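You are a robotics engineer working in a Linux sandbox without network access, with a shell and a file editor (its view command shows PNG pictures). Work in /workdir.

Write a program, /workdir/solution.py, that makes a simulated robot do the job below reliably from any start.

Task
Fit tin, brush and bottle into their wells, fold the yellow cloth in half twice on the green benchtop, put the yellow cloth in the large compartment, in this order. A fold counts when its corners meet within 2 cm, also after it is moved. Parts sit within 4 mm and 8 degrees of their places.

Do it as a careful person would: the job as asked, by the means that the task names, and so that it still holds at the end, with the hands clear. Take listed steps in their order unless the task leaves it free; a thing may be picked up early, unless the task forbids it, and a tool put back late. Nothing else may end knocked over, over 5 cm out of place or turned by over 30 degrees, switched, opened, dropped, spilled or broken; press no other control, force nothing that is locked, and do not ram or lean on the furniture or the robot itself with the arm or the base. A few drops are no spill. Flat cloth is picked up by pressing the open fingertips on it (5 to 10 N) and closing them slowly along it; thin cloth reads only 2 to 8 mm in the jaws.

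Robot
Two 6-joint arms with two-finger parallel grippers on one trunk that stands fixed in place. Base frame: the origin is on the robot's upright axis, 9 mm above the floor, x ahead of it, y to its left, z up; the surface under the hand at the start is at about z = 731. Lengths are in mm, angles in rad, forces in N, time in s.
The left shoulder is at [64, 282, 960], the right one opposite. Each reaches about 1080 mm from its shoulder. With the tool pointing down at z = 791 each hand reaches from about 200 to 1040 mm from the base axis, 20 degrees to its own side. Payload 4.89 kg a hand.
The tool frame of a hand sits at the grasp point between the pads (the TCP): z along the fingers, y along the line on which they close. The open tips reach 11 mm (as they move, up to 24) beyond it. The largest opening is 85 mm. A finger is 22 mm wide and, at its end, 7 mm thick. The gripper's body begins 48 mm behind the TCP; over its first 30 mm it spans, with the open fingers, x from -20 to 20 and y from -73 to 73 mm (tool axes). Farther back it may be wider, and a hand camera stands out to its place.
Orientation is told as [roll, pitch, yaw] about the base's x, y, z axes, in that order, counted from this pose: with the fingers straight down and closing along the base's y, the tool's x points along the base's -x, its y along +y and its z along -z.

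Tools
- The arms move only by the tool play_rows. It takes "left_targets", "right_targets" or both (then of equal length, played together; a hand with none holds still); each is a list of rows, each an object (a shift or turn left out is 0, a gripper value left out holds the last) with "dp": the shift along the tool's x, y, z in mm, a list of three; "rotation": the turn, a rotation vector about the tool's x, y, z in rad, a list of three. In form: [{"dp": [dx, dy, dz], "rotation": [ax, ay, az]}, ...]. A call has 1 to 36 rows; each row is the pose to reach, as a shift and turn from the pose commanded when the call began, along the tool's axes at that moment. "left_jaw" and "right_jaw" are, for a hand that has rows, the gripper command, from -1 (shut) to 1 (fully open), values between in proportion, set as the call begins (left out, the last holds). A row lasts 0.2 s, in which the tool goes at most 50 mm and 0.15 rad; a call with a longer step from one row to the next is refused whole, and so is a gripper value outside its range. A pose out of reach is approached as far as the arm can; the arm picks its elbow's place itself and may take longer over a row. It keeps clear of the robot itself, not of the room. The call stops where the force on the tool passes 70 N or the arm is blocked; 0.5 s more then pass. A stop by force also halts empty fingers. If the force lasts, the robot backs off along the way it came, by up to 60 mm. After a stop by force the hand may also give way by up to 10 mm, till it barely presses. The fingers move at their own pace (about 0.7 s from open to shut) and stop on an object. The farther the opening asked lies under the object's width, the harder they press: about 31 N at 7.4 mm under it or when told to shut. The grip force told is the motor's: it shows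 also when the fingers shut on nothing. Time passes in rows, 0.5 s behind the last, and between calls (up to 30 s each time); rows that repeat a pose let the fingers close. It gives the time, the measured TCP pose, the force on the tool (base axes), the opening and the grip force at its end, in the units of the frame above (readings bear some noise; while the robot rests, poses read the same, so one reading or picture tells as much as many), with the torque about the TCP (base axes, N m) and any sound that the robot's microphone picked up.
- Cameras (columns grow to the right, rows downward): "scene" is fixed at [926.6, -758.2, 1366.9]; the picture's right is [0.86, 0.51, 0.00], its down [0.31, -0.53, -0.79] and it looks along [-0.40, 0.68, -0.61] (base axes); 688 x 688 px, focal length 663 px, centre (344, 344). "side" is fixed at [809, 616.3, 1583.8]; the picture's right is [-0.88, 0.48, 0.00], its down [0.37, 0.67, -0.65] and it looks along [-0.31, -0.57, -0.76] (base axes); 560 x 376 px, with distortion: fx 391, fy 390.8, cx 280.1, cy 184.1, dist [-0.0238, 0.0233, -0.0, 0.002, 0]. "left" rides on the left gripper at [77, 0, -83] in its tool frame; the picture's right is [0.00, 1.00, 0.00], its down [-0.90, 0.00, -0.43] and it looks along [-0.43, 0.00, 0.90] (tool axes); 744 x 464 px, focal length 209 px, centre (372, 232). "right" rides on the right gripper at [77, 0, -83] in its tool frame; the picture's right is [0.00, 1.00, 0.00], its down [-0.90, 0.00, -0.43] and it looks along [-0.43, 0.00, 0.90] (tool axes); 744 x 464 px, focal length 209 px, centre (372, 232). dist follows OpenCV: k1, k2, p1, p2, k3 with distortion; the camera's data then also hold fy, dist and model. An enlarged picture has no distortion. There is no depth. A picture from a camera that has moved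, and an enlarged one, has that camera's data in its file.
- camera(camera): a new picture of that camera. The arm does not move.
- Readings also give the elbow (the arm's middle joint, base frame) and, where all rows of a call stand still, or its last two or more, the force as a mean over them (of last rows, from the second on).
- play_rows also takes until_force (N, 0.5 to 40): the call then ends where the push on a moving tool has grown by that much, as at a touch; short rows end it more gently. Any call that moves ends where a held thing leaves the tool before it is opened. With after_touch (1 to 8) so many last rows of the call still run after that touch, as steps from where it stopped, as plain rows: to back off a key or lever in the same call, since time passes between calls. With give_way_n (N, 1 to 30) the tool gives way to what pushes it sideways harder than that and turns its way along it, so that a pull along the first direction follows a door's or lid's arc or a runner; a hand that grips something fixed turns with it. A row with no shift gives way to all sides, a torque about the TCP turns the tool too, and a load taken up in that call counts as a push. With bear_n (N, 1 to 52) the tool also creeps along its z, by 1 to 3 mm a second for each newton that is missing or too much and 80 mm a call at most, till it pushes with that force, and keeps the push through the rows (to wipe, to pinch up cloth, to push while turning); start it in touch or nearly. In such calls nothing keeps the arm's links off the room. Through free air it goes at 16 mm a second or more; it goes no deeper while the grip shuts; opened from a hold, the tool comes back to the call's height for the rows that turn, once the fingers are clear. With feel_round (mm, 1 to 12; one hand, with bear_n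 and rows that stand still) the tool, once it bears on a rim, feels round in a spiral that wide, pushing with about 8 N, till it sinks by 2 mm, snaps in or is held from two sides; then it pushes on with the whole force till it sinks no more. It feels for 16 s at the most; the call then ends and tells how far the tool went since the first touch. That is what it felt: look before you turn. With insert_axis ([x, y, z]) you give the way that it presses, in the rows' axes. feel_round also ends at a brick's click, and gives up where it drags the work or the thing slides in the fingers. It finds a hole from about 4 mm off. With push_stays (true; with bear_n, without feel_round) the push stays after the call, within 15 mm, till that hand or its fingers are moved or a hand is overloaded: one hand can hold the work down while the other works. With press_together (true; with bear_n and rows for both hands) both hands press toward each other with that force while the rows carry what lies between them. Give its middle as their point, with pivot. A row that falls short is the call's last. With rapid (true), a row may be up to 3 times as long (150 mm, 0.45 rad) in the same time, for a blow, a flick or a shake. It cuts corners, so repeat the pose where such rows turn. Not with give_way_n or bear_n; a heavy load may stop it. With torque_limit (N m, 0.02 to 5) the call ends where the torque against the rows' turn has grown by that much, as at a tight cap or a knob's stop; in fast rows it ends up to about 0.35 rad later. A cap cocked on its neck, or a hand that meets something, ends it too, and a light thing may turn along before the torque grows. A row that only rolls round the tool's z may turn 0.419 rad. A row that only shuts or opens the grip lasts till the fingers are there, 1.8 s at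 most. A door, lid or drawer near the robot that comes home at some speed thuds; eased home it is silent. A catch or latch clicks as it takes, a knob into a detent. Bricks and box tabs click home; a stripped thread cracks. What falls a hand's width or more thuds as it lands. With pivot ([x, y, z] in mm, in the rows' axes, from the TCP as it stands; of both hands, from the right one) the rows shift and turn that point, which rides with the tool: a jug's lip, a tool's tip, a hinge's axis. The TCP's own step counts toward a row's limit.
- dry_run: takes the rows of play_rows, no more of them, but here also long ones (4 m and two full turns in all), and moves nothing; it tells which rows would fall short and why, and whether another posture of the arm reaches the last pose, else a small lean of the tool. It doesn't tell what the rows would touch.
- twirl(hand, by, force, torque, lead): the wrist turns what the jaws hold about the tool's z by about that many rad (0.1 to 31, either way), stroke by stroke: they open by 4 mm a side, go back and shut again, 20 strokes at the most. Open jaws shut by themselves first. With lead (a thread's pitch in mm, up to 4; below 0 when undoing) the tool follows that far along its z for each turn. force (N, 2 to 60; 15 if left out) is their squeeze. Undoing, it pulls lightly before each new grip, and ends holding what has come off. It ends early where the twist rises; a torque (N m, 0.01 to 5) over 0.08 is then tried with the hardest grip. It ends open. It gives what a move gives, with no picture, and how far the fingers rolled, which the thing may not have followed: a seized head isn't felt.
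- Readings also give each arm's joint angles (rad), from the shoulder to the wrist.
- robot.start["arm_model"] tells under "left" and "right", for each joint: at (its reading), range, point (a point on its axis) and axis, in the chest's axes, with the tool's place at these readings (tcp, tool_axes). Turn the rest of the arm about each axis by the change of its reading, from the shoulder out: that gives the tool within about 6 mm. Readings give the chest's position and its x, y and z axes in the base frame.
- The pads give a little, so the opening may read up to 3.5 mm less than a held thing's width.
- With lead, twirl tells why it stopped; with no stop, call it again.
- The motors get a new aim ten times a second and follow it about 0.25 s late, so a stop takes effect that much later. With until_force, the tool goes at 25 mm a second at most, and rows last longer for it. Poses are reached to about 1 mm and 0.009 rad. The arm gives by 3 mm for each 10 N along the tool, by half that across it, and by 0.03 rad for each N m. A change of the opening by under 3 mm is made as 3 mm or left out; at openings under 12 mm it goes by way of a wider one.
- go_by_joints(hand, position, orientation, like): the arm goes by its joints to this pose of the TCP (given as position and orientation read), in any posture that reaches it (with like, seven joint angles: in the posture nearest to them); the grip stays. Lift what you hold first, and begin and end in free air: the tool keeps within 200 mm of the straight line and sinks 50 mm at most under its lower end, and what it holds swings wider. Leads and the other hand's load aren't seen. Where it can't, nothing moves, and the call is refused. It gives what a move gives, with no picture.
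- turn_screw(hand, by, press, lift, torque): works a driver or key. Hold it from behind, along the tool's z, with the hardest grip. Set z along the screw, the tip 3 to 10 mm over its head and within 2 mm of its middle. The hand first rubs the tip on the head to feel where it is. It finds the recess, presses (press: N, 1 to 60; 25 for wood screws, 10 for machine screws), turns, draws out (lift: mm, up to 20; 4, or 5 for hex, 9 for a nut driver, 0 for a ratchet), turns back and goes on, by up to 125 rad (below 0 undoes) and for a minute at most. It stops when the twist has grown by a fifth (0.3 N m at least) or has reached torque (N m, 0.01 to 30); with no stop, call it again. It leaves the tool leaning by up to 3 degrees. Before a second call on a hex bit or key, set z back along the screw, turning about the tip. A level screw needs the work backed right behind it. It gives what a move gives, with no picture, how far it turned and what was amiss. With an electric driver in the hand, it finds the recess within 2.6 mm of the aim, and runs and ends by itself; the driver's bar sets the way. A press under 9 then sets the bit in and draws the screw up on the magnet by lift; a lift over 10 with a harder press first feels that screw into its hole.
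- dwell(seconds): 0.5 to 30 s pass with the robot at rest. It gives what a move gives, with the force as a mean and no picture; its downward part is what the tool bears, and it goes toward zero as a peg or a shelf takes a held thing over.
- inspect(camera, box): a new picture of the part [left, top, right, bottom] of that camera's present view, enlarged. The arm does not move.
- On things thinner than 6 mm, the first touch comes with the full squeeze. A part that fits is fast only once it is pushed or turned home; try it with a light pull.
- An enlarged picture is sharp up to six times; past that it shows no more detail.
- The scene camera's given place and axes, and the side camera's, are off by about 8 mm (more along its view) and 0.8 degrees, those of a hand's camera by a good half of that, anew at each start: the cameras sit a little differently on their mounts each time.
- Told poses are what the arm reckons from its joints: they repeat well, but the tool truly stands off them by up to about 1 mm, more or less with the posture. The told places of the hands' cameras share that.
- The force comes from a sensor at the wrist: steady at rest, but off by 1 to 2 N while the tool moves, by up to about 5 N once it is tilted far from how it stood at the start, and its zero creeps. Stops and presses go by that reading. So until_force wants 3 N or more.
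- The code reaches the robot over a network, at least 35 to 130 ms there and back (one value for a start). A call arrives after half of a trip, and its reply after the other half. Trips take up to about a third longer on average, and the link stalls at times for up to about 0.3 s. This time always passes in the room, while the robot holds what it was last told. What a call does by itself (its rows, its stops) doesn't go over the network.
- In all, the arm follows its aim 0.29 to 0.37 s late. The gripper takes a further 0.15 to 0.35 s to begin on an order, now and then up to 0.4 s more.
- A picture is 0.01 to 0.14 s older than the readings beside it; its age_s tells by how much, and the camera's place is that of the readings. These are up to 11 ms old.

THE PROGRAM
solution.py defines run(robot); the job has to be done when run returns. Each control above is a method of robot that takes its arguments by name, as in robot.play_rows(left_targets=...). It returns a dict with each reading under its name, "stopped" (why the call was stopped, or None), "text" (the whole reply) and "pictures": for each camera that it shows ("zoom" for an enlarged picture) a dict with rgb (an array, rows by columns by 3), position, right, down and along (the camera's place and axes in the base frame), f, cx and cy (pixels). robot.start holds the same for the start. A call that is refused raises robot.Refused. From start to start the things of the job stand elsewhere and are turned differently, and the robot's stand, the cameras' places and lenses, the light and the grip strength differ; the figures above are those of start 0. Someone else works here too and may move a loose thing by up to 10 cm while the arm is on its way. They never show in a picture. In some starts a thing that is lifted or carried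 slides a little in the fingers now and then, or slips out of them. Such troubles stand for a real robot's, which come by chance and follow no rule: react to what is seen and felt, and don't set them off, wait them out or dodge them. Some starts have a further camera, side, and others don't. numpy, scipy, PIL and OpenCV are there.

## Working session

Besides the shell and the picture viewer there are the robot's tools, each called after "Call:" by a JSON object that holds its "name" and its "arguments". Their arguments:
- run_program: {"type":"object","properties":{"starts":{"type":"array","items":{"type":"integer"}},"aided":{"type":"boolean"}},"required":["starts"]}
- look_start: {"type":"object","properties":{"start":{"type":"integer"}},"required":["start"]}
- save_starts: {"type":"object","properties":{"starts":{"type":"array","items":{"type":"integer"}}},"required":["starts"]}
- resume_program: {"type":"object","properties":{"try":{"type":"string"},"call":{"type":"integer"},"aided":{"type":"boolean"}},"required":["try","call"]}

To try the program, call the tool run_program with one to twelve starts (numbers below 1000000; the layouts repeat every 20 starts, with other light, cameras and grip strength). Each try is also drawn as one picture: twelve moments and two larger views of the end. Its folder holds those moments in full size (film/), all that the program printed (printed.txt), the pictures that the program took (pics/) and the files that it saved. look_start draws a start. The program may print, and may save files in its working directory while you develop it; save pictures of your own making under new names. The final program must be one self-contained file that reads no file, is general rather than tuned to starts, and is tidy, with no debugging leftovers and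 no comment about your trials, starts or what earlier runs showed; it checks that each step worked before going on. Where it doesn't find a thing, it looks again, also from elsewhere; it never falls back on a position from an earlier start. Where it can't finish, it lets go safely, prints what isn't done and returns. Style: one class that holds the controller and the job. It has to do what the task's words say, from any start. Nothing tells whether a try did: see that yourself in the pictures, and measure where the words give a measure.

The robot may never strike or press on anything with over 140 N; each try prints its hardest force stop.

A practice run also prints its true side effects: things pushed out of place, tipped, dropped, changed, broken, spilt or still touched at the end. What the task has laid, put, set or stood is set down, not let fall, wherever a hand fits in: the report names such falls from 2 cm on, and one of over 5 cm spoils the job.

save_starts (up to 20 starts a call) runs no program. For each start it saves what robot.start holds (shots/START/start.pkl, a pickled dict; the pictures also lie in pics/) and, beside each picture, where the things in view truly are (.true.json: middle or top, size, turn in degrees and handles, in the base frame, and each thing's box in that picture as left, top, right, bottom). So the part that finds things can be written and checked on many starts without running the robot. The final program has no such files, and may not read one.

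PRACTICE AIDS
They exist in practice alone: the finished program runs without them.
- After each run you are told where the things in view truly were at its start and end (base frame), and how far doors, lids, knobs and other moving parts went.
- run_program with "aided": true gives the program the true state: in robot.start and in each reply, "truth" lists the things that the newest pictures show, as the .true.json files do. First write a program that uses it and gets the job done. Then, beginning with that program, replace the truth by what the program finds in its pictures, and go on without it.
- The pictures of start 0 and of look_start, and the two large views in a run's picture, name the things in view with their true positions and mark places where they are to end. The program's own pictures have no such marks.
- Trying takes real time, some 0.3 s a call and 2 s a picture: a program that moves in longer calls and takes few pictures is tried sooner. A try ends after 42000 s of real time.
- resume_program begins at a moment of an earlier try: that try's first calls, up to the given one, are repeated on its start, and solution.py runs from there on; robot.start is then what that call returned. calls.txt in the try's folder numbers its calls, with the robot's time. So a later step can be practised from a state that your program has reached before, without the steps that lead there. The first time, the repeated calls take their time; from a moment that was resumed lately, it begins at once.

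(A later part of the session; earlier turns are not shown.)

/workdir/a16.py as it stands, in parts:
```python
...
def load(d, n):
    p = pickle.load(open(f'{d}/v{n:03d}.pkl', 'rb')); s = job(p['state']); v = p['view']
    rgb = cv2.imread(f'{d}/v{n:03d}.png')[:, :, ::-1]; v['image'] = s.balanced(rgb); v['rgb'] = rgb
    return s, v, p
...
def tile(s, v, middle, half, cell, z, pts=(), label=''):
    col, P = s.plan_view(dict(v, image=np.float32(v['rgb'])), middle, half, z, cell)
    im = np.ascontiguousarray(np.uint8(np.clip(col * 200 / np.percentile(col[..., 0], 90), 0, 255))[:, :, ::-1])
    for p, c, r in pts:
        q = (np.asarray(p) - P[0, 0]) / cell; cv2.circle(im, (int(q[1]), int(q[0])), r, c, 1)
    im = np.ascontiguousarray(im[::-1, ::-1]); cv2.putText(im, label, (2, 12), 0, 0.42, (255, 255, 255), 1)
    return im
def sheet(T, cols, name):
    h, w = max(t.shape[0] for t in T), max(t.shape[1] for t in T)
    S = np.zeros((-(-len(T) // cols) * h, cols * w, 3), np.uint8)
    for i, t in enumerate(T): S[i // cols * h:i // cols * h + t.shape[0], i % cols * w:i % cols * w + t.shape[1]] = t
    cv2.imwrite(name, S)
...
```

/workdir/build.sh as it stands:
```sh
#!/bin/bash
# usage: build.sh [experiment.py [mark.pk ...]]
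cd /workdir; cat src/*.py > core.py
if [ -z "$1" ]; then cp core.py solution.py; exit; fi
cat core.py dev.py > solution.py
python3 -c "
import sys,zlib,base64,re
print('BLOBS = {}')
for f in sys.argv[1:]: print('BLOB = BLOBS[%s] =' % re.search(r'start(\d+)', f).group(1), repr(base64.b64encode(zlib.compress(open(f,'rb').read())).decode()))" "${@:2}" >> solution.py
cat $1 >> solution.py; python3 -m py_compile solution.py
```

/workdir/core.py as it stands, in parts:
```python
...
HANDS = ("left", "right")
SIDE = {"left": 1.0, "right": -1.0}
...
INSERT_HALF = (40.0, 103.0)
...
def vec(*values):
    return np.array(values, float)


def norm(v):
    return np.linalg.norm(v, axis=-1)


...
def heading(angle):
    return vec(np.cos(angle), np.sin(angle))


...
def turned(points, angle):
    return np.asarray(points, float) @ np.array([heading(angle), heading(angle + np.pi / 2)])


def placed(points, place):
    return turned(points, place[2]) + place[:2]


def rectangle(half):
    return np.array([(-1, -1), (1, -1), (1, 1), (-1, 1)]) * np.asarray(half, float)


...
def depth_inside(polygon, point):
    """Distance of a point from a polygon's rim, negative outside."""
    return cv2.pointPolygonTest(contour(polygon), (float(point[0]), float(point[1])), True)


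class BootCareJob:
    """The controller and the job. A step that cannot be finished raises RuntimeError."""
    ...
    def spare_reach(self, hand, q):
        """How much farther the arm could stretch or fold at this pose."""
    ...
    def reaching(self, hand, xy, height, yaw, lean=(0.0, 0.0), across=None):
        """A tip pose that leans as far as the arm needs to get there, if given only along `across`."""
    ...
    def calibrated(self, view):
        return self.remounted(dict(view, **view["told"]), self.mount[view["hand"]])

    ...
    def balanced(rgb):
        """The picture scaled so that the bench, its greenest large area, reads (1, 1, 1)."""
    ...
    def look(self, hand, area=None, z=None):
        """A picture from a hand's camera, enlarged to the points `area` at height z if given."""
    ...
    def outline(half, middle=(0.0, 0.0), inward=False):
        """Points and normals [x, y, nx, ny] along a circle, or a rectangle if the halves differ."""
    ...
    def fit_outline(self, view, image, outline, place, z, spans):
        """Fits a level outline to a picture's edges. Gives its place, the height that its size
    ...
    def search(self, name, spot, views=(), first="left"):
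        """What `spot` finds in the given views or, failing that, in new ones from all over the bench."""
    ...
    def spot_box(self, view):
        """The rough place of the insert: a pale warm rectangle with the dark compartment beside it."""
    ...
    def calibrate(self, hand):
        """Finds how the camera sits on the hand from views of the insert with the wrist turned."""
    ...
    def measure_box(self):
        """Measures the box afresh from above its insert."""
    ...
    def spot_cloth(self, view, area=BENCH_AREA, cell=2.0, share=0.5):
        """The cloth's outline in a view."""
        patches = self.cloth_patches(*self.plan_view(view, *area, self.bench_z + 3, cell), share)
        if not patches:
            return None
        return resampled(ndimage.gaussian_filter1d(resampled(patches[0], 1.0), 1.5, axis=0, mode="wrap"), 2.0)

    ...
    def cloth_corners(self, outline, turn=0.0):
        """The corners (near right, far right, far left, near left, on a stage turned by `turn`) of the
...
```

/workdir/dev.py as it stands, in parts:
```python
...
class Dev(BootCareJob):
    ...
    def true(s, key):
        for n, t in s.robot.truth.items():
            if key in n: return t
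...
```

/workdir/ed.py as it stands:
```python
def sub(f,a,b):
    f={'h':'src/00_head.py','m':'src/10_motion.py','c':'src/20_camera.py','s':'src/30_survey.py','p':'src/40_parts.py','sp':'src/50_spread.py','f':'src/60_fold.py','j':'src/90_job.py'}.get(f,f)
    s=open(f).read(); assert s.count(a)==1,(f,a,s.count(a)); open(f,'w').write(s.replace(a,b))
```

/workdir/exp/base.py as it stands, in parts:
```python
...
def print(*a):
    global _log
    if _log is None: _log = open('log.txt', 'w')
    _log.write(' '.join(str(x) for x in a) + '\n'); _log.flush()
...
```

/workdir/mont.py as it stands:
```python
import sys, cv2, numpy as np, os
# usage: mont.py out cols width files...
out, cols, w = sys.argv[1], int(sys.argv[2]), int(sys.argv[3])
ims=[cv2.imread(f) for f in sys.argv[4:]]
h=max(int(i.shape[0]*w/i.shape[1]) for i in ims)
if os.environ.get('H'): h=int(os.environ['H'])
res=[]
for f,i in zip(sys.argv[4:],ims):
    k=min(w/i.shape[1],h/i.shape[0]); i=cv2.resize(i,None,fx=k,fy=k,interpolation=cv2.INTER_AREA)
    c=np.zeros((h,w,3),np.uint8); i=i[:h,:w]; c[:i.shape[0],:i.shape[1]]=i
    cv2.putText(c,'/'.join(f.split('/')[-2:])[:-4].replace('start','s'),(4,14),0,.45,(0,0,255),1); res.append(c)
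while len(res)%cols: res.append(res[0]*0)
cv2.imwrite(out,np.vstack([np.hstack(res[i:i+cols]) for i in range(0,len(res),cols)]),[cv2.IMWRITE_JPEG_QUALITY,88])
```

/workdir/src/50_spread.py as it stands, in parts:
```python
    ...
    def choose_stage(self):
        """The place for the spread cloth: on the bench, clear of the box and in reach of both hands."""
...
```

Call:
{"name": "run_program", "arguments": {"starts": [112,113,114,115,116,117,118,119,100,101,105,106]}}

```text
start 112: the program ran to its end; ended at 1028 s after 399 calls; force stops 0; side effects: none; picture: runs/119_start112/film.png
truly, at the start (base frame, mm): red balm tin middle [554.0, 332.0, 755.0], turned -122.0 degrees; boot brush middle [435.0, 129.0, 756.0], turned 151.0 degrees; small oil bottle middle [511.0, 62.0, 775.0], turned -63.0 degrees; yellow cloth middle [684.0, 113.0, 760.0], its own corners [[716.0, 224.0, 743.0], [668.0, 117.0, 743.0], [726.0, -37.0, 743.0], [637.0, 152.0, 743.0]], 28% lying open; green benchtop top [696.0, -180.0, 742.0], turned -96.0 degrees; large compartment top [466.0, -492.0, 746.0], turned -96.0 degrees; black care box middle [506.0, -496.0, 757.0], turned -96.0 degrees
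truly, at the end (base frame, mm): red balm tin middle [617.0, -440.0, 773.0], turned 92.0 degrees; boot brush middle [609.0, -518.0, 774.0], turned 84.0 degrees; small oil bottle middle [600.0, -588.0, 793.0], turned 165.0 degrees; yellow cloth middle [466.0, -500.0, 752.0], its own corners [[391.0, -425.0, 756.0], [393.0, -419.0, 756.0], [392.0, -425.0, 751.0], [390.0, -432.0, 750.0]], 26% lying open; green benchtop top [696.0, -180.0, 742.0], turned -96.0 degrees; large compartment top [467.0, -492.0, 746.0], turned -96.0 degrees; black care box middle [506.0, -496.0, 757.0], turned -96.0 degrees

start 113: the program ran to its end; ended at 816 s after 307 calls; force stops 0; side effects: none; picture: runs/119_start113/film.png
truly, at the start (base frame, mm): red balm tin middle [787.0, 209.0, 742.0], turned 52.0 degrees; boot brush middle [692.0, 174.0, 744.0], turned 65.0 degrees; small oil bottle middle [543.0, -6.0, 763.0], turned -143.0 degrees; yellow cloth middle [833.0, 38.0, 753.0], its own corners [[860.0, 160.0, 731.0], [820.0, 35.0, 731.0], [858.0, -128.0, 731.0], [802.0, 70.0, 739.0]], 23% lying open; green benchtop top [806.0, -258.0, 730.0], turned -104.0 degrees; large compartment top [535.0, -534.0, 734.0], turned -104.0 degrees; black care box middle [573.0, -544.0, 745.0], turned -104.0 degrees
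truly, at the end (base frame, mm): red balm tin middle [690.0, -503.0, 760.0], turned -71.0 degrees; boot brush middle [670.0, -581.0, 762.0], turned -104.0 degrees; small oil bottle middle [652.0, -648.0, 781.0], turned 84.0 degrees; yellow cloth middle [531.0, -532.0, 739.0], its own corners [[480.0, -445.0, 740.0], [484.0, -440.0, 746.0], [477.0, -441.0, 749.0], [469.0, -447.0, 735.0]], 26% lying open; green benchtop top [806.0, -258.0, 730.0], turned -104.0 degrees; large compartment top [535.0, -534.0, 734.0], turned -104.0 degrees; black care box middle [573.0, -544.0, 745.0], turned -104.0 degrees

start 114: the program ran to its end; ended at 1066 s after 428 calls; force stops 0; side effects: none; picture: runs/119_start114/film.png
truly, at the start (base frame, mm): red balm tin middle [672.0, 276.0, 762.0], turned 129.0 degrees; boot brush middle [533.0, 233.0, 764.0], turned 138.0 degrees; small oil bottle middle [486.0, -105.0, 783.0], turned 115.0 degrees; yellow cloth middle [725.0, 6.0, 773.0], its own corners [[736.0, 123.0, 751.0], [721.0, 1.0, 751.0], [783.0, -85.0, 760.0], [666.0, 45.0, 751.0]], 23% lying open; green benchtop top [748.0, -240.0, 750.0], turned -100.0 degrees; large compartment top [497.0, -535.0, 754.0], turned -100.0 degrees; black care box middle [536.0, -542.0, 765.0], turned -100.0 degrees
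truly, at the end (base frame, mm): red balm tin middle [649.0, -492.0, 780.0], turned 1.0 degrees; boot brush middle [636.0, -572.0, 782.0], turned 80.0 degrees; small oil bottle middle [623.0, -640.0, 801.0], turned -7.0 degrees; yellow cloth middle [494.0, -544.0, 760.0], its own corners [[429.0, -470.0, 760.0], [425.0, -461.0, 756.0], [428.0, -463.0, 761.0], [425.0, -470.0, 755.0]], 26% lying open; green benchtop top [748.0, -240.0, 750.0], turned -100.0 degrees; large compartment top [497.0, -535.0, 754.0], turned -100.0 degrees; black care box middle [536.0, -542.0, 765.0], turned -100.0 degrees

start 115: the program ran to its end; ended at 812 s after 330 calls; force stops 0; side effects: none; picture: runs/119_start115/film.png
truly, at the start (base frame, mm): red balm tin middle [543.0, 222.0, 746.0], turned -6.0 degrees; boot brush middle [505.0, -102.0, 747.0], turned -145.0 degrees; small oil bottle middle [557.0, 51.0, 766.0], turned -3.0 degrees; yellow cloth middle [754.0, 64.0, 753.0], its own corners [[787.0, 199.0, 734.0], [737.0, 73.0, 734.0], [793.0, -71.0, 734.0], [673.0, 101.0, 736.0]], 29% lying open; green benchtop top [727.0, -185.0, 733.0], turned -99.0 degrees; large compartment top [480.0, -483.0, 737.0], turned -99.0 degrees; black care box middle [519.0, -490.0, 748.0], turned -99.0 degrees
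truly, at the end (base frame, mm): red balm tin middle [632.0, -440.0, 764.0], turned 153.0 degrees; boot brush middle [619.0, -519.0, 765.0], turned 81.0 degrees; small oil bottle middle [608.0, -587.0, 784.0], turned -133.0 degrees; yellow cloth middle [475.0, -487.0, 742.0], its own corners [[409.0, -402.0, 738.0], [414.0, -404.0, 747.0], [417.0, -399.0, 748.0], [411.0, -405.0, 748.0]], 26% lying open; green benchtop top [727.0, -185.0, 733.0], turned -99.0 degrees; large compartment top [480.0, -483.0, 737.0], turned -99.0 degrees; black care box middle [519.0, -490.0, 748.0], turned -99.0 degrees

start 116: the program ran to its end; ended at 689 s after 277 calls; force stops 0; side effects: none; picture: runs/119_start116/film.png
truly, at the start (base frame, mm): red balm tin middle [491.0, 459.0, 755.0], turned 96.0 degrees; boot brush middle [530.0, 76.0, 756.0], turned -158.0 degrees; small oil bottle middle [449.0, 292.0, 775.0], turned 45.0 degrees; yellow cloth middle [678.0, 311.0, 763.0], its own corners [[623.0, 450.0, 743.0], [637.0, 297.0, 743.0], [810.0, 242.0, 743.0], [587.0, 265.0, 743.0]], 30% lying open; green benchtop top [760.0, 91.0, 742.0], turned -80.0 degrees; large compartment top [625.0, -273.0, 746.0], turned -80.0 degrees; black care box middle [664.0, -266.0, 757.0], turned -80.0 degrees
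truly, at the end (base frame, mm): red balm tin middle [755.0, -181.0, 773.0], turned -12.0 degrees; boot brush middle [769.0, -260.0, 774.0], turned 100.0 degrees; small oil bottle middle [780.0, -329.0, 793.0], turned -88.0 degrees; yellow cloth middle [621.0, -272.0, 750.0], its own corners [[534.0, -211.0, 752.0], [535.0, -211.0, 748.0], [540.0, -207.0, 749.0], [537.0, -206.0, 751.0]], 26% lying open; green benchtop top [760.0, 91.0, 742.0], turned -80.0 degrees; large compartment top [625.0, -273.0, 746.0], turned -80.0 degrees

start 117: the program ran to its end; ended at 1044 s after 385 calls; force stops 0; side effects: none; picture: runs/119_start117/film.png
truly, at the start (base frame, mm): red balm tin middle [406.0, 412.0, 744.0], turned -70.0 degrees; boot brush middle [535.0, 393.0, 745.0], turned -87.0 degrees; small oil bottle middle [427.0, 196.0, 764.0], turned 128.0 degrees; yellow cloth middle [627.0, 370.0, 752.0], its own corners [[604.0, 487.0, 732.0], [617.0, 370.0, 732.0], [722.0, 263.0, 732.0], [560.0, 399.0, 732.0]], 25% lying open; green benchtop top [722.0, 72.0, 731.0], turned -84.0 degrees; large compartment top [564.0, -282.0, 735.0], turned -84.0 degrees; black care box middle [603.0, -278.0, 746.0], turned -84.0 degrees
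truly, at the end (base frame, mm): red balm tin middle [699.0, -200.0, 762.0], turned -33.0 degrees; boot brush middle [707.0, -279.0, 763.0], turned 96.0 degrees; small oil bottle middle [715.0, -348.0, 782.0], turned -4.0 degrees; yellow cloth middle [559.0, -281.0, 740.0], its own corners [[480.0, -213.0, 743.0], [476.0, -218.0, 744.0], [474.0, -218.0, 746.0], [481.0, -214.0, 748.0]], 25% lying open; green benchtop top [722.0, 72.0, 731.0], turned -84.0 degrees; large compartment top [564.0, -282.0, 735.0], turned -84.0 degrees; cone spring middle [721.0, -904.0, 762.0], turned -84.0 degrees

start 118: the program ran to its end; ended at 991 s after 363 calls; force stops 0; side effects: none; picture: runs/119_start118/film.png
truly, at the start (base frame, mm): red balm tin middle [509.0, 326.0, 759.0], turned 32.0 degrees; boot brush middle [447.0, 66.0, 760.0], turned -43.0 degrees; small oil bottle middle [443.0, 196.0, 779.0], turned 77.0 degrees; yellow cloth middle [712.0, 58.0, 766.0], its own corners [[769.0, 191.0, 756.0], [702.0, 45.0, 747.0], [758.0, -41.0, 779.0], [667.0, 89.0, 747.0]], 20% lying open; green benchtop top [704.0, -174.0, 746.0], turned -97.0 degrees; large compartment top [471.0, -483.0, 750.0], turned -97.0 degrees; black care box middle [511.0, -488.0, 761.0], turned -97.0 degrees
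truly, at the end (base frame, mm): red balm tin middle [621.0, -432.0, 777.0], turned -114.0 degrees; boot brush middle [611.0, -513.0, 778.0], turned -96.0 degrees; small oil bottle middle [604.0, -581.0, 797.0], turned -67.0 degrees; yellow cloth middle [468.0, -484.0, 755.0], its own corners [[407.0, -398.0, 752.0], [402.0, -400.0, 751.0], [402.0, -401.0, 758.0], [405.0, -397.0, 755.0]], 26% lying open; green benchtop top [704.0, -174.0, 746.0], turned -97.0 degrees; large compartment top [471.0, -483.0, 750.0], turned -97.0 degrees; black care box middle [511.0, -488.0, 761.0], turned -97.0 degrees

start 119: the program ran to its end; ended at 2242 s after 868 calls; force stops 0; side effects: none; picture: runs/119_start119/film.png
truly, at the start (base frame, mm): red balm tin middle [386.0, 344.0, 747.0], turned -136.0 degrees; boot brush middle [438.0, 3.0, 748.0], turned -159.0 degrees; small oil bottle middle [555.0, 133.0, 767.0], turned 29.0 degrees; yellow cloth middle [600.0, 255.0, 754.0], its own corners [[574.0, 378.0, 737.0], [599.0, 251.0, 735.0], [705.0, 143.0, 735.0], [518.0, 275.0, 744.0]], 29% lying open; green benchtop top [714.0, 61.0, 734.0], turned -82.0 degrees; large compartment top [570.0, -299.0, 738.0], turned -82.0 degrees; black care box middle [610.0, -293.0, 749.0], turned -82.0 degrees
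truly, at the end (base frame, mm): red balm tin middle [703.0, -212.0, 765.0], turned -24.0 degrees; boot brush middle [715.0, -291.0, 766.0], turned 99.0 degrees; small oil bottle middle [724.0, -359.0, 785.0], turned -93.0 degrees; yellow cloth middle [566.0, -297.0, 743.0], its own corners [[484.0, -233.0, 744.0], [484.0, -232.0, 742.0], [486.0, -238.0, 756.0], [484.0, -231.0, 745.0]], 26% lying open; green benchtop top [714.0, 61.0, 734.0], turned -82.0 degrees; large compartment top [571.0, -299.0, 738.0], turned -82.0 degrees

start 100: the program ran to its end; ended at 1047 s after 436 calls; force stops 0; side effects: none; picture: runs/119_start100/film.png
truly, at the start (base frame, mm): red balm tin middle [557.0, 405.0, 743.0], turned 30.0 degrees; boot brush middle [581.0, 296.0, 745.0], turned 75.0 degrees; small oil bottle middle [532.0, 163.0, 764.0], turned -27.0 degrees; yellow cloth middle [764.0, 230.0, 752.0], its own corners [[713.0, 371.0, 736.0], [737.0, 219.0, 731.0], [889.0, 146.0, 731.0], [675.0, 188.0, 731.0]], 28% lying open; green benchtop top [816.0, -4.0, 731.0], turned -86.0 degrees; large compartment top [644.0, -351.0, 735.0], turned -86.0 degrees; black care box middle [684.0, -348.0, 746.0], turned -86.0 degrees
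truly, at the end (base frame, mm): red balm tin middle [782.0, -274.0, 761.0], turned -88.0 degrees; boot brush middle [788.0, -354.0, 763.0], turned -86.0 degrees; small oil bottle middle [792.0, -423.0, 782.0], turned -150.0 degrees; yellow cloth middle [648.0, -359.0, 740.0], its own corners [[570.0, -286.0, 738.0], [569.0, -290.0, 737.0], [567.0, -290.0, 735.0], [572.0, -292.0, 745.0]], 25% lying open; green benchtop top [816.0, -4.0, 731.0], turned -86.0 degrees; large compartment top [644.0, -351.0, 735.0], turned -86.0 degrees

start 101: the program ran to its end; ended at 112 s after 46 calls; force stops 0; side effects: none; picture: runs/119_start101/film.png
truly, at the start (base frame, mm): red balm tin middle [582.0, 324.0, 751.0], turned -137.0 degrees; boot brush middle [585.0, -10.0, 752.0], turned 22.0 degrees; small oil bottle middle [558.0, 186.0, 771.0], turned -73.0 degrees; yellow cloth middle [742.0, 256.0, 756.0], its own corners [[762.0, 377.0, 739.0], [712.0, 272.0, 739.0], [797.0, 130.0, 739.0], [655.0, 283.0, 739.0]], 29% lying open; green benchtop top [836.0, -50.0, 738.0], turned -84.0 degrees; large compartment top [674.0, -403.0, 742.0], turned -84.0 degrees; black care box middle [714.0, -399.0, 753.0], turned -84.0 degrees
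truly, at the end (base frame, mm): red balm tin middle [582.0, 324.0, 751.0], turned -137.0 degrees; boot brush middle [585.0, -10.0, 752.0], turned 22.0 degrees; small oil bottle middle [558.0, 186.0, 771.0], turned -73.0 degrees; yellow cloth middle [742.0, 256.0, 756.0], its own corners [[762.0, 377.0, 739.0], [712.0, 272.0, 739.0], [797.0, 130.0, 739.0], [655.0, 283.0, 739.0]], 29% lying open; green benchtop top [836.0, -50.0, 738.0], turned -84.0 degrees; large compartment top [674.0, -403.0, 742.0], turned -84.0 degrees
Stopped, as the left camera could not be calibrated. Not done: fitting the tin into its well, fitting the brush into its well, fitting the bottle into its well, folding the cloth twice, putting it into the large compartment.

start 105: the program ran to its end; ended at 808 s after 310 calls; force stops 0; side effects: none; picture: runs/119_start105/film.png
truly, at the start (base frame, mm): red balm tin middle [408.0, 463.0, 745.0], turned -81.0 degrees; boot brush middle [518.0, 260.0, 746.0], turned 65.0 degrees; small oil bottle middle [447.0, 398.0, 765.0], turned -127.0 degrees; yellow cloth middle [661.0, 397.0, 750.0], its own corners [[655.0, 551.0, 733.0], [651.0, 394.0, 733.0], [760.0, 289.0, 733.0], [572.0, 398.0, 737.0]], 31% lying open; green benchtop top [769.0, 146.0, 732.0], turned -78.0 degrees; large compartment top [650.0, -222.0, 736.0], turned -78.0 degrees; black care box middle [689.0, -214.0, 747.0], turned -78.0 degrees
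truly, at the end (base frame, mm): red balm tin middle [775.0, -125.0, 763.0], turned -14.0 degrees; boot brush middle [792.0, -204.0, 764.0], turned -78.0 degrees; small oil bottle middle [807.0, -272.0, 783.0], turned 110.0 degrees; yellow cloth middle [654.0, -230.0, 741.0], its own corners [[563.0, -177.0, 740.0], [561.0, -182.0, 737.0], [560.0, -179.0, 745.0], [564.0, -175.0, 740.0]], 25% lying open; green benchtop top [769.0, 146.0, 732.0], turned -78.0 degrees; large compartment top [650.0, -222.0, 736.0], turned -78.0 degrees

start 106: the program ran to its end; ended at 7572 s after 3120 calls; force stops 0; side effects: none; picture: runs/119_start106/film.png
truly, at the start (base frame, mm): red balm tin middle [578.0, 584.0, 743.0], turned 2.0 degrees; boot brush middle [542.0, 415.0, 745.0], turned -42.0 degrees; small oil bottle middle [530.0, 292.0, 764.0], turned -160.0 degrees; yellow cloth middle [712.0, 398.0, 749.0], its own corners [[642.0, 492.0, 732.0], [693.0, 392.0, 732.0], [860.0, 345.0, 732.0], [628.0, 363.0, 732.0]], 30% lying open; green benchtop top [827.0, 205.0, 731.0], turned -77.0 degrees; large compartment top [712.0, -166.0, 735.0], turned -77.0 degrees
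truly, at the end (base frame, mm): red balm tin middle [837.0, -67.0, 761.0], turned 70.0 degrees; boot brush middle [854.0, -144.0, 763.0], turned -77.0 degrees; small oil bottle middle [869.0, -212.0, 782.0], turned 75.0 degrees; yellow cloth middle [715.0, -170.0, 740.0], its own corners [[624.0, -116.0, 746.0], [628.0, -111.0, 746.0], [626.0, -110.0, 738.0], [643.0, -131.0, 739.0]], 26% lying open; green benchtop top [827.0, 205.0, 731.0], turned -77.0 degrees; large compartment top [712.0, -166.0, 735.0], turned -77.0 degrees
```

```bash
cd /workdir; ls runs/119_start101/pics | tr '\n' ' '; cat runs/119_start101/pics/0{22,24}*.json | head -60; ls runs/119_start106/pics | wc -l
```

```text
000_left.json 000_left.png 000_right.json 000_right.png 000_scene.json 000_scene.png 000_side.json 000_side.png 002_left.json 002_left.png 003_right.json 003_right.png 012_right.json 012_right.png 014_zoom.json 014_zoom.png 017_zoom.json 017_zoom.png 019_zoom.json 019_zoom.png 022_zoom.json 022_zoom.png 026_zoom.json 026_zoom.png 029_zoom.json 029_zoom.png 032_zoom.json 032_zoom.png 035_zoom.json 035_zoom.png 036_left.json 036_left.png 039_zoom.json 039_zoom.png 042_zoom.json 042_zoom.png 045_zoom.json 045_zoom.png 048_zoom.json 048_zoom.png 049_left.json 049_left.png 052_zoom.json 052_zoom.png 055_zoom.json 055_zoom.png 058_zoom.json 058_zoom.png 061_zoom.json 061_zoom.png 062_left.json 062_left.png {"position": [818.7, -388.6, 928.1], "right": [0.136, 0.9907, 0.004], "down": [0.8909, -0.124, 0.4369], "along": [0.4333, -0.0559, -0.8995], "f": 348.9, "cx": 378.7, "cy": 387.0, "age_s": 0.031}738cat: 'runs/119_start101/pics/024*.json': No such file or directory
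```

```bash
cd /workdir && P=runs/119_start101/pics; H=260 python3 mont.py view/m.jpg 4 400 $P/014_zoom.png $P/017_zoom.png $P/019_zoom.png $P/022_zoom.png $P/026_zoom.png $P/029_zoom.png $P/032_zoom.png $P/035_zoom.png $P/036_left.png $P/039_zoom.png $P/042_zoom.png $P/045_zoom.png
```

```text
(no output)
```

View /workdir/view/m.jpg

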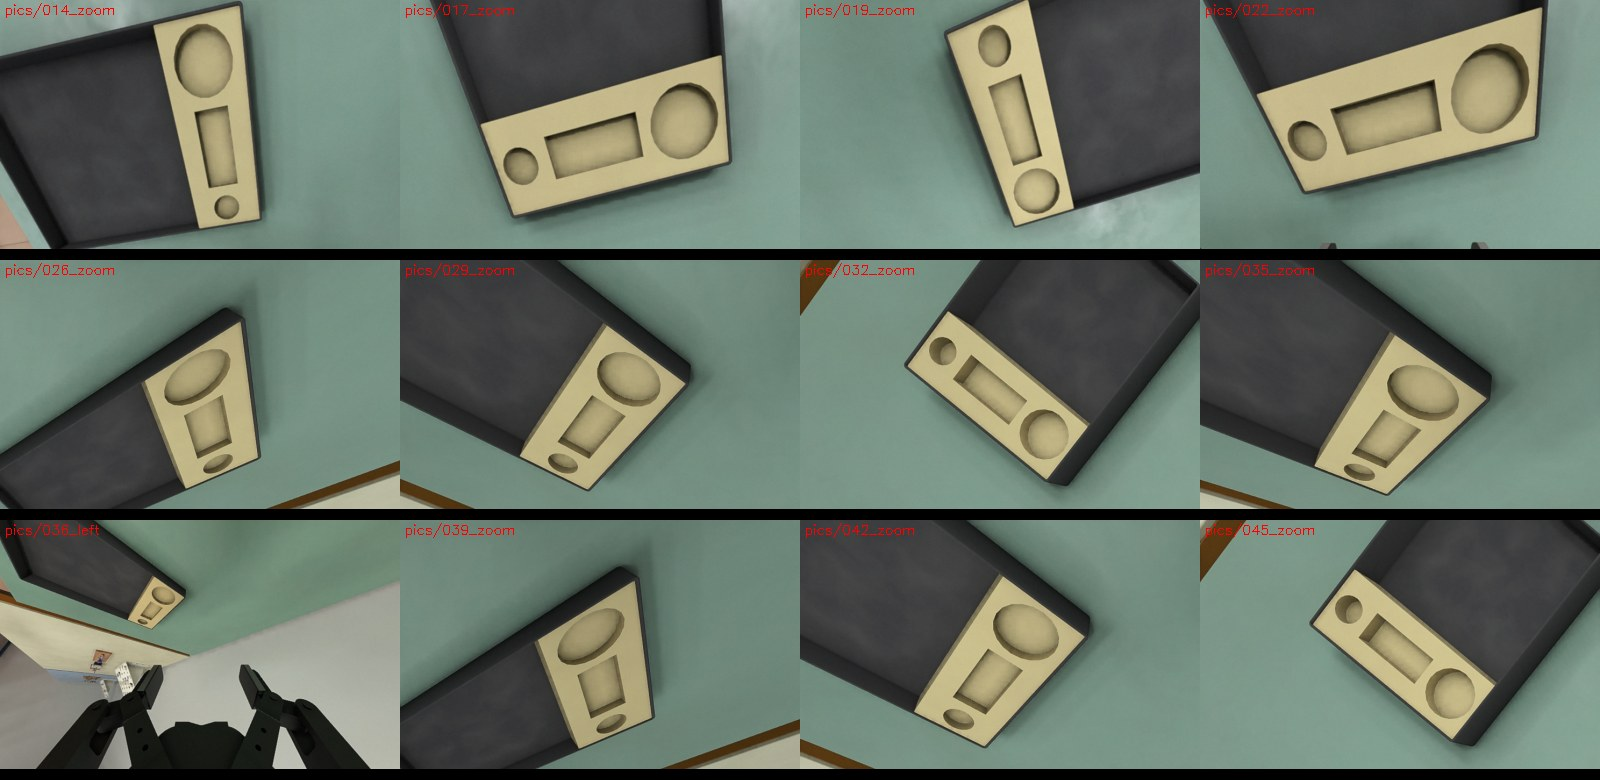

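```bash
cd /workdir && cat > u.py <<'E'
# helpers for runs without the harness
import json, glob, sys, os, numpy as np, cv2
from core import *
from a16 import tile, sheet
np.set_printoptions(precision=2, suppress=True, linewidth=200)
class R:
    start = {}
    class Refused(Exception): pass
def newjob(z):
    s = BootCareJob(R); s.bench_z = z; return s
def pic(s, f, hand):
    j = json.load(open(f[:-4] + '.json')); rgb = cv2.imread(f)[:, :, ::-1]
    told = dict(position=vec(*j['position']), axes=np.array([j['right'], j['down'], j['along']], float).T)
    return s.calibrated(dict(hand=hand, told=told, f=j['f'], image=s.balanced(rgb), rgb=rgb, centre=vec(j['cx'], j['cy']) - .5))
def replay_cal(s, hand, files):
    it = iter(files); s.travel = lambda *a, **k: None; s.vantage = lambda *a, **k: None; s.arm_bearing = lambda *a: 0
    s.look_at_insert = lambda h: pic(s, next(it), h); s.search = lambda *a: s.box; s.look = lambda *a: None; s.measure_box = lambda: None
    return s.calibrate(hand)
E
cat > e2.py <<'E'
from u import *
P='runs/119_start101/pics/'
s=newjob(738.); a=np.radians(6); s.box=vec(*(vec(714,-399)+103*heading(a)),a); s.bench=placed(rectangle((345,610)),vec(836,-50,a))
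f=s.fit_insert
def g(v,r):
    x=f(v,r); print('  fit',x[0],x[1]-766,x[3], 'spot', s.spot_box(v)); return x
s.fit_insert=g
Z=sorted(glob.glob(P+'*zoom.png'))
print(replay_cal(s,'right',Z[:4]),s.mount,s.box)
print(replay_cal(s,'left',Z[4:8]),s.mount['left']*[1,1,1,57,57,57],s.box)
E
python3 e2.py
```

```text
  fit [ 817.31 -390.76    0.1 ] -2.4743431760890644 1.0 spot [ 817.51 -391.05    0.1 ]
  fit [ 818.13 -389.07    0.1 ] -2.351999928316445 1.0 spot [ 818.28 -389.23    0.1 ]
  fit [ 816.51 -388.15    0.1 ] -2.5865466898177374 0.9698275862068966 spot [ 816.37 -387.66    0.1 ]
  fit [ 818.14 -389.23    0.1 ] -2.636769842773333 1.0 spot [ 818.43 -389.26    0.1 ]
  fit [ 816.83 -389.49    0.1 ] 0.10478250042149284 1.0 spot [ 816.76 -389.87    0.1 ]
  fit [ 816.82 -389.49    0.1 ] 0.22798359708644966 1.0 spot [ 816.86 -389.61    0.1 ]
  fit [ 816.79 -389.49    0.1 ] -0.011309962748100588 0.9698275862068966 spot [ 816.69 -388.93    0.1 ]
  fit [ 816.81 -389.55    0.1 ] -0.07216392815905692 1.0 spot [ 817.07 -389.69    0.1 ]
True {'left': array([0., 0., 0., 0., 0., 0.]), 'right': array([-0.29, -0.06, -2.89, -0.  , -0.  ,  0.  ])} [ 816.81 -389.51    0.1 ]
  fit [ 815.52 -393.41    0.11] -1.95528141233126 0.9870689655172413 spot [ 813.28 -392.52    0.11]
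  fit [ 825.63 -392.39    0.11] 0.4546891799346895 0.9956896551724138 spot [ 824.61 -393.8     0.11]
  fit [ 820.02 -397.75    0.1 ] -8.38211546473201 0.5086206896551724 spot [ 813.13 -373.29    0.1 ]
  fit [ 824.47 -392.38    0.11] 0.3257160533632941 0.9482758620689655 spot [ 823.48 -394.28    0.11]
  fit [ 819.79 -388.62    0.11] 4.070106453216681 0.9094827586206896 spot [ 820.02 -394.22    0.11]
  fit [ 821.73 -390.34    0.11] 2.853700097123692 0.9956896551724138 spot [ 821.54 -393.83    0.11]
  fit [ 822.32 -396.3     0.1 ] -2.2931407569279827 0.5344827586206896 spot [ 818.16 -380.09    0.1 ]
  fit [ 820.56 -390.98    0.11] 3.7160101234883314 0.9310344827586207 spot [ 821.04 -396.6     0.11]
True [-1.21  6.1  -6.98  0.66  0.19 -0.07] [ 816.81 -389.51    0.1 ]
```

```bash
cd /workdir && python3 - <<'E'
from ed import sub
sub('s','''        starts = [self.fit_outline(view, image, self.outline(INSERT_HALF), rough, z, (14, 6))[:2],
                  self.fit_outline(view, image, self.insert_outline(), rough, z, (7,))[:2]]
''','''        starts = [self.fit_outline(view, image, self.insert_outline(), place, z, (7,))[:2]
                  for place in (rough, self.spot_box(view)) if place is not None]
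        starts.append(self.fit_outline(view, image, self.outline(INSERT_HALF), rough, z, (14, 6))[:2])
''')
sub('s','''            self.mount[hand] = np.zeros(6)
            self.box = self.search("the box", self.spot_box, [self.look(hand)], "right")
            return False
''','''            self.mount[hand] = np.zeros(6)
            if hand == "right":
                self.find_box()
            else:
                self.measure_box()
            return False
''')
sub('s','''        self.box = self.search("the box", self.spot_box, [self.look("right")], "right")
        for hand in ("right", "left"):''','''        self.find_box()
        for hand in ("right", "left"):''')
sub('s','''            self.box = self.search("the box", self.spot_box, [self.look("right")], "right")
        raise''','''            self.find_box()
        raise''')
sub('s','''    def insert_outline(self):''','''    def find_box(self):
        self.box = self.search("the box", self.spot_box, [self.look("right")], "right")

    def insert_outline(self):''')
E
./build.sh; python3 e2.py | tail -9; ls runs/119_start106/pics | grep png | tr '\n' ' ' | sed -e 's/.png//g' -e 's/_zoom/z/g' -e 's/_right/r/g' -e 's/_left/l/g'
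```

```text
  fit [ 815.52 -393.41    0.11] -1.9552814524696487 0.9870689655172413 spot [ 813.28 -392.52    0.11]
  fit [ 825.63 -392.39    0.11] 0.454687255205954 0.9956896551724138 spot [ 824.61 -393.8     0.11]
  fit [ 820.79 -388.14    0.1 ] -13.896417497157017 0.8879310344827587 spot [ 813.13 -373.29    0.1 ]
  fit [ 824.47 -392.38    0.11] 0.3267568737721831 0.9482758620689655 spot [ 823.48 -394.28    0.11]
  fit [ 817.04 -389.34    0.1 ] -0.17470275767061594 0.9008620689655172 spot [ 815.34 -390.37    0.1 ]
  fit [ 816.88 -388.94    0.1 ] 0.22804124645517732 0.9956896551724138 spot [ 815.71 -390.13    0.1 ]
  fit [ 816.78 -388.54    0.1 ] 0.43890903621058897 0.896551724137931 spot [ 815.23 -389.28    0.1 ]
  fit [ 816.9  -389.02    0.1 ] 0.023822521493798376 0.8922413793103449 spot [ 815.75 -390.52    0.1 ]
True [ 0.16 -0.07 -6.79  0.36 -0.43  0.33] [ 816.81 -389.51    0.1 ]
000l 000r 000_scene 000_side 002l 003r 012r 016l 020r 022r 025z 027z 030z 032z 037z 039z 042z 044z 047l 051z 055l 056z 060l 075z 078r 079z 084r 099z 1013l 1014z 101z 1033l 1034z 103z 1051l 1052z 1070l 1071z 107l 108z 1090l 1091z 1109l 1110z 111l 1129l 1130z 1148l 1149z 1167l 1168z 1187l 1188z 1206l 1207z 1225l 1226z 123z 1245l 1246z 125r 1264l 1265z 126z 1283l 1284z 1302l 1303z 131r 1345l 1346z 1361l 1362z 1380l 1381z 1400l 1401z 1419l 1420z 1437l 1438z 1457l 1458z 146z 1476l 1477z 1495l 1496z 149z 1514l 1515z 151z 1534l 1535z 153r 154z 1552l 1553z 1570l 1571z 157r 1589l 1590z 1609l 1610z 1628l 1629z 1647l 1648z 1666l 1667z 1686l 1687z 1705l 1706z 1716l 1717z 1735l 1736z 173z 1754l 1755z 175z 1774l 1775z 177z 1793l 1794z 179z 1812l 1813z 181z 1831l 1832z 1850l 1851z 185l 186z 1870l 1871z 1889l 1890z 1918l 1919z 1934l 1935z 1937z 1939z 1954l 1955z 1957z 1959z 1975l 1976z 1978z 1980z 1998l 1999z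 2017l 2018z 2036l 2037z 2055l 2056z 205l 206z 2075l 2076z 2094l 2095z 2113l 2114z 2132l 2133z 2151l 2152z 2170l 2171z 2190l 2191z 2209l 2210z 2228l 2229z 2247l 2248z 226l 2270l 2271z 227z 2290l 2291z 2308l 2309z 2320l 2321z 2338l 2339z 2357l 2358z 2376l 2377z 2396l 2397z 2415l 2416z 2426l 2427z 2444l 2445z 2463l 2464z 247l 2480l 2481z 248z 2499l 2500z 2525l 2526z 2544l 2545z 2562l 2563z 2581l 2582z 2600l 2601z 2619l 2620z 2638l 2639z 2657l 2658z 2675l 2676z 267l 268z 2694l 2695z 2713l 2714z 2731l 2732z 2749l 2750z 2768l 2769z 2787l 2788z 2806l 2807z 2837l 2838z 2853l 2854z 2856z 2858z 2876l 2877z 288l 2895l 2896z 289z 2925l 2926z 2928z 2930z 2933z 2935z 2951l 2952z 2970l 2971z 2989l 2990z 3008l 3009z 3050l 3051z 3053z 3055z 3073l 3074z 3093l 3094z 3112l 3113z 3143l 3144z 3146z 3148z 3151z 3153z 3165l 3166z 3179l 3180z 3187z 318l 3197z 3199r 319z 3200z 3202z 3204z 3206z 351l 352z 371l 372z 401l 402z 421l 422z 438l 439z 458l 459z 477l 478z 523l 524z 540l 541z 559l 560z 579l 580z 599l 600z 618l 619z 638l 639z 658l 659z 677l 678z 697l 698z 715l 716z 735l 736z 754l 755z 774l 775z 794l 795z 813l 814z 833l 834z 853l 854z 872l 873z 892l 893z 911l 912z 954l 955z 984l 985z 995l 996z 
```

```bash
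cd /workdir && cat > e3.py <<'E'
# usage: e3.py dir z bx by turn boxx boxy from to
from u import *
import pickle
d=sys.argv[1]; z,bx,by,turn,cx,cy,lo,hi=map(float,sys.argv[2:10])
s=newjob(z); a=np.radians(turn+90); s.box=vec(*(vec(cx,cy)+143*heading(a)),a); s.bench=placed(rectangle((337,602)),vec(bx,by,a)); s.stage=vec(0,0,a)
F=sorted(glob.glob(f'runs/{d}/pics/*.png'),key=lambda f:int(os.path.basename(f).split('_')[0])); T=[]
num=lambda f:int(os.path.basename(f).split('_')[0])
mid=None
for f0,f in zip(F,F[1:]):
    if 'zoom' in f and 'zoom' not in f0 and num(f)==num(f0)+1 and lo<=num(f)<=hi:
        v=pic(s,f,'left'); o=s.spot_cloth(v,share=0.2)
        if o is None: continue
        c,stray=s.cloth_corners(o); S=norm(c-np.roll(c,1,0)); bl=[-depth_inside(o,x) for x in c]
        mid=o.mean(0)
        t=tile(s,v,mid,220,2.2,z+3,[(x,(0,0,255),0) for x in o[::3]],'%d s%.0f'%(num(f),stray))
        cv2.putText(t,' '.join('%d'%x for x in S),(2,196),0,.38,(255,255,255),1); T.append(t)
sheet(T,8,'view/m.jpg'); print(len(T))
E
python3 e3.py 119_start106 731 827 205 -77 712 -166 180 1100
```

```text
43
```

View /workdir/view/m.jpg

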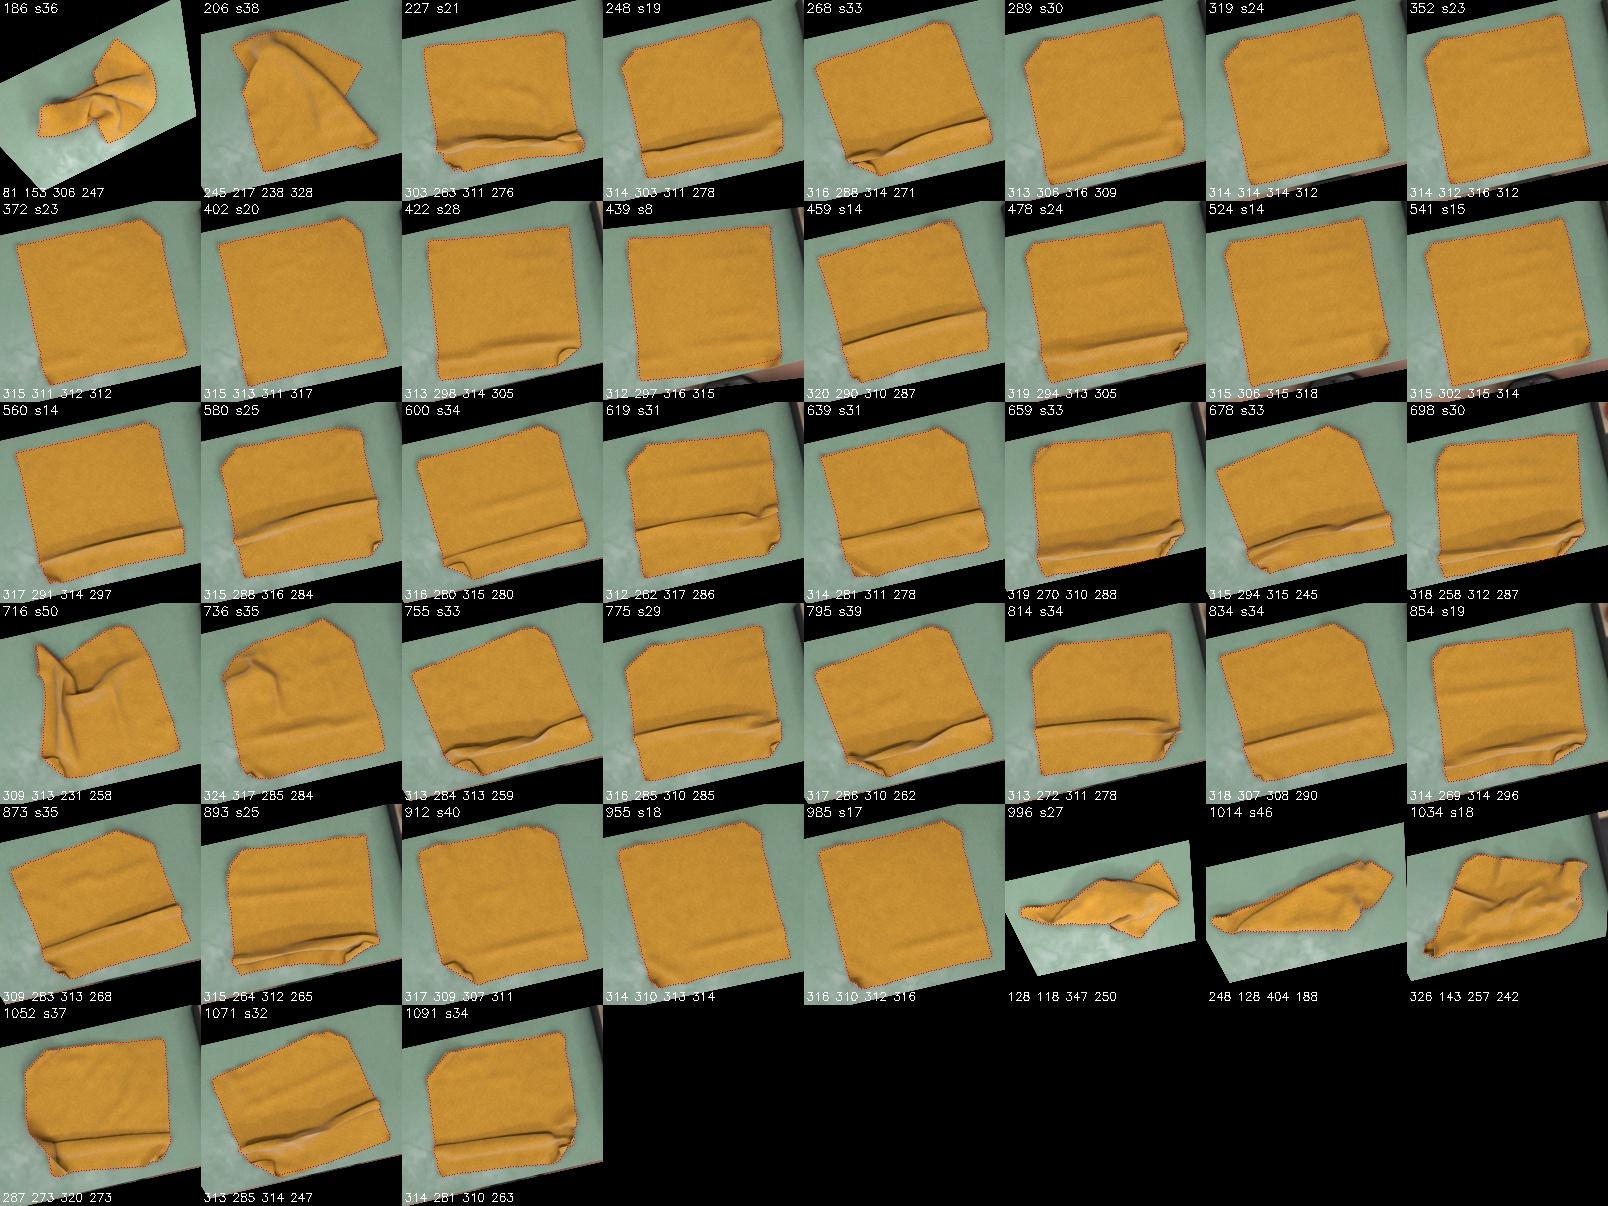

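```bash
cd /workdir && grep -n "def lay_out" -A32 src_old_110/50_spread.py | grep -n -E "stops|far|path" | cut -c1-200; cat > e4.py <<'E'
from u import *
import pickle
def layout(n):
    st=pickle.load(open(f'shots/{n}/start.pkl','rb')); R.start=st; s=BootCareJob(R); T={}
    for f in glob.glob(f'shots/{n}/pics/*.true.json')+glob.glob(f'shots/{n}/*.true.json'):
        j=json.load(open(f))
        for x in (j if isinstance(j,list) else j['things']): T[x['name']]=x
    t=[x for k,x in T.items() if 'benchtop' in k][0]; c=[x for k,x in T.items() if 'compartment' in k][0]
    s.bench_z=t['top'][2]; a=np.radians(t['yaw']+90); s.T=vec(*t['top'][:2],a)
    s.bench=placed(rectangle((337,602)),s.T); s.box=vec(*(vec(*c['top'][:2])+143*heading(a)),a)
    return s
if __name__=='__main__':
  for n in range(20):
    s=layout(n); s.choose_stage(); out=[]
    for more in (90,70,50,25):
        r=[]
        for hand in HANDS:
            q=s.reaching(hand,placed((152.5+more,SIDE[hand]*140),s.stage),335,s.stage[2]+1.57,turned(vec(0,-SIDE[hand]*np.pi/4),s.stage[2]))
            r.append('%.2f/%d'%(norm(q[4:]),s.spare_reach(hand,q)))
        out.append(' '.join(r))
    print(n,s.stage,turned(s.stage[:2]-s.T[:2],-s.T[2]).round(),' | '.join(out))
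E
python3 e4.py
```

```text
15:162-        far = half + next((more for more in (90, 70, 50)
18:165-                             holding(hand, slack, far, 335)] for hand in HANDS}, step=25, rest=2):
19:166-            self.move({hand: holding(hand, CLOTH_SIDE + 50, far, 335) for hand in HANDS}, step=5, until_force=3)
23:170-        stops = ((far - 5, 305, 0), (far - 70, 225, 0.1), (far - 275, 40, 0.9), (25 - half, 15, 1))
25:172-            paths = {hand: [holding(hand, taut - 8, *stop, lean) for stop in stops] for hand in HANDS}
26:173-            if self.can_move({hand: path + [drawn_back(path[-1], 50)] for hand, path in paths.items()}):
28:175-        if not self.move(paths, step=25):
0 [679.74  27.48   0.07] [-134.   41.] 0.79/17 0.86/19 | 0.79/35 0.83/16 | 0.79/54 0.81/18 | 0.79/77 0.79/24
1 [682.55  11.41   0.1 ] [-146.   77.] 0.79/24 0.88/20 | 0.79/42 0.85/17 | 0.79/61 0.82/19 | 0.79/84 0.80/20
2 [678.33  48.66  -0.23] [-150.  297.] 0.89/16 0.79/70 | 0.87/18 0.79/88 | 0.84/20 0.79/106 | 0.82/20 0.79/127
3 [660.97  17.68   0.09] [-21.  25.] 0.79/33 0.85/20 | 0.79/51 0.82/16 | 0.79/69 0.80/17 | 0.79/92 0.79/29
4 [662.57 101.5    0.12] [-151.   23.] 0.79/46 0.90/18 | 0.79/65 0.86/17 | 0.79/83 0.83/19 | 0.79/106 0.79/15
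5 [651.2  158.86   0.21] [-113.   36.] 0.79/80 0.98/15 | 0.79/98 0.94/17 | 0.79/116 0.89/17 | 0.79/138 0.84/15
6 [673.06 196.44   0.23] [-152.   26.] 0.79/59 1.20/15 | 0.79/77 1.07/15 | 0.79/95 1.00/18 | 0.79/118 0.93/17
7 [655.    83.49   0.16] [-6. 31.] 0.79/69 0.89/18 | 0.79/87 0.85/16 | 0.79/105 0.83/19 | 0.79/128 0.80/20
8 [617.46 -29.01  -0.21] [-148.  111.] 0.83/17 0.79/123 | 0.81/18 0.79/141 | 0.79/19 0.79/159 | 0.79/31 0.79/181
9 [640.68 -27.12  -0.1 ] [-100.  123.] 0.83/20 0.79/63 | 0.80/16 0.79/82 | 0.79/23 0.79/100 | 0.79/46 0.79/122
10 [639.61 -22.34  -0.03] [-103.   46.] 0.79/15 0.79/36 | 0.79/27 0.79/55 | 0.79/46 0.79/73 | 0.79/69 0.79/95
11 [665.71  78.32   0.09] [-140.   26.] 0.79/33 0.87/17 | 0.79/51 0.84/20 | 0.79/69 0.81/16 | 0.79/92 0.79/23
12 [640.68 -27.12  -0.1 ] [-71. 146.] 0.83/18 0.79/61 | 0.80/19 0.79/79 | 0.79/21 0.79/98 | 0.79/43 0.79/120
13 [732.4   85.35  -0.24] [-154.  315.] 0.99/18 0.79/26 | 0.94/19 0.79/44 | 0.90/17 0.79/61 | 0.86/19 0.79/83
14 [634.32 -30.61  -0.17] [-148.  186.] 0.85/18 0.79/89 | 0.82/15 0.79/107 | 0.80/16 0.79/125 | 0.79/21 0.79/147
15 [631.63 -39.29  -0.16] [-117.  129.] 0.83/15 0.79/92 | 0.81/17 0.79/110 | 0.79/18 0.79/128 | 0.79/36 0.79/151
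16 [653.45  94.91   0.17] [-104.   22.] 0.79/71 0.92/18 | 0.79/89 0.87/16 | 0.79/107 0.85/19 | 0.79/130 0.81/15
17 [664.24  89.92   0.1 ] [-56.  24.] 0.79/41 0.88/16 | 0.79/60 0.85/20 | 0.79/78 0.82/17 | 0.79/101 0.79/18
18 [632.62 -17.22  -0.12] [-90. 147.] 0.82/19 0.79/73 | 0.80/20 0.79/91 | 0.79/21 0.79/109 | 0.79/44 0.79/132
19 [656.36  72.05   0.14] [-56.  19.] 0.79/61 0.88/19 | 0.79/79 0.85/17 | 0.79/98 0.82/19 | 0.79/120 0.79/20
```

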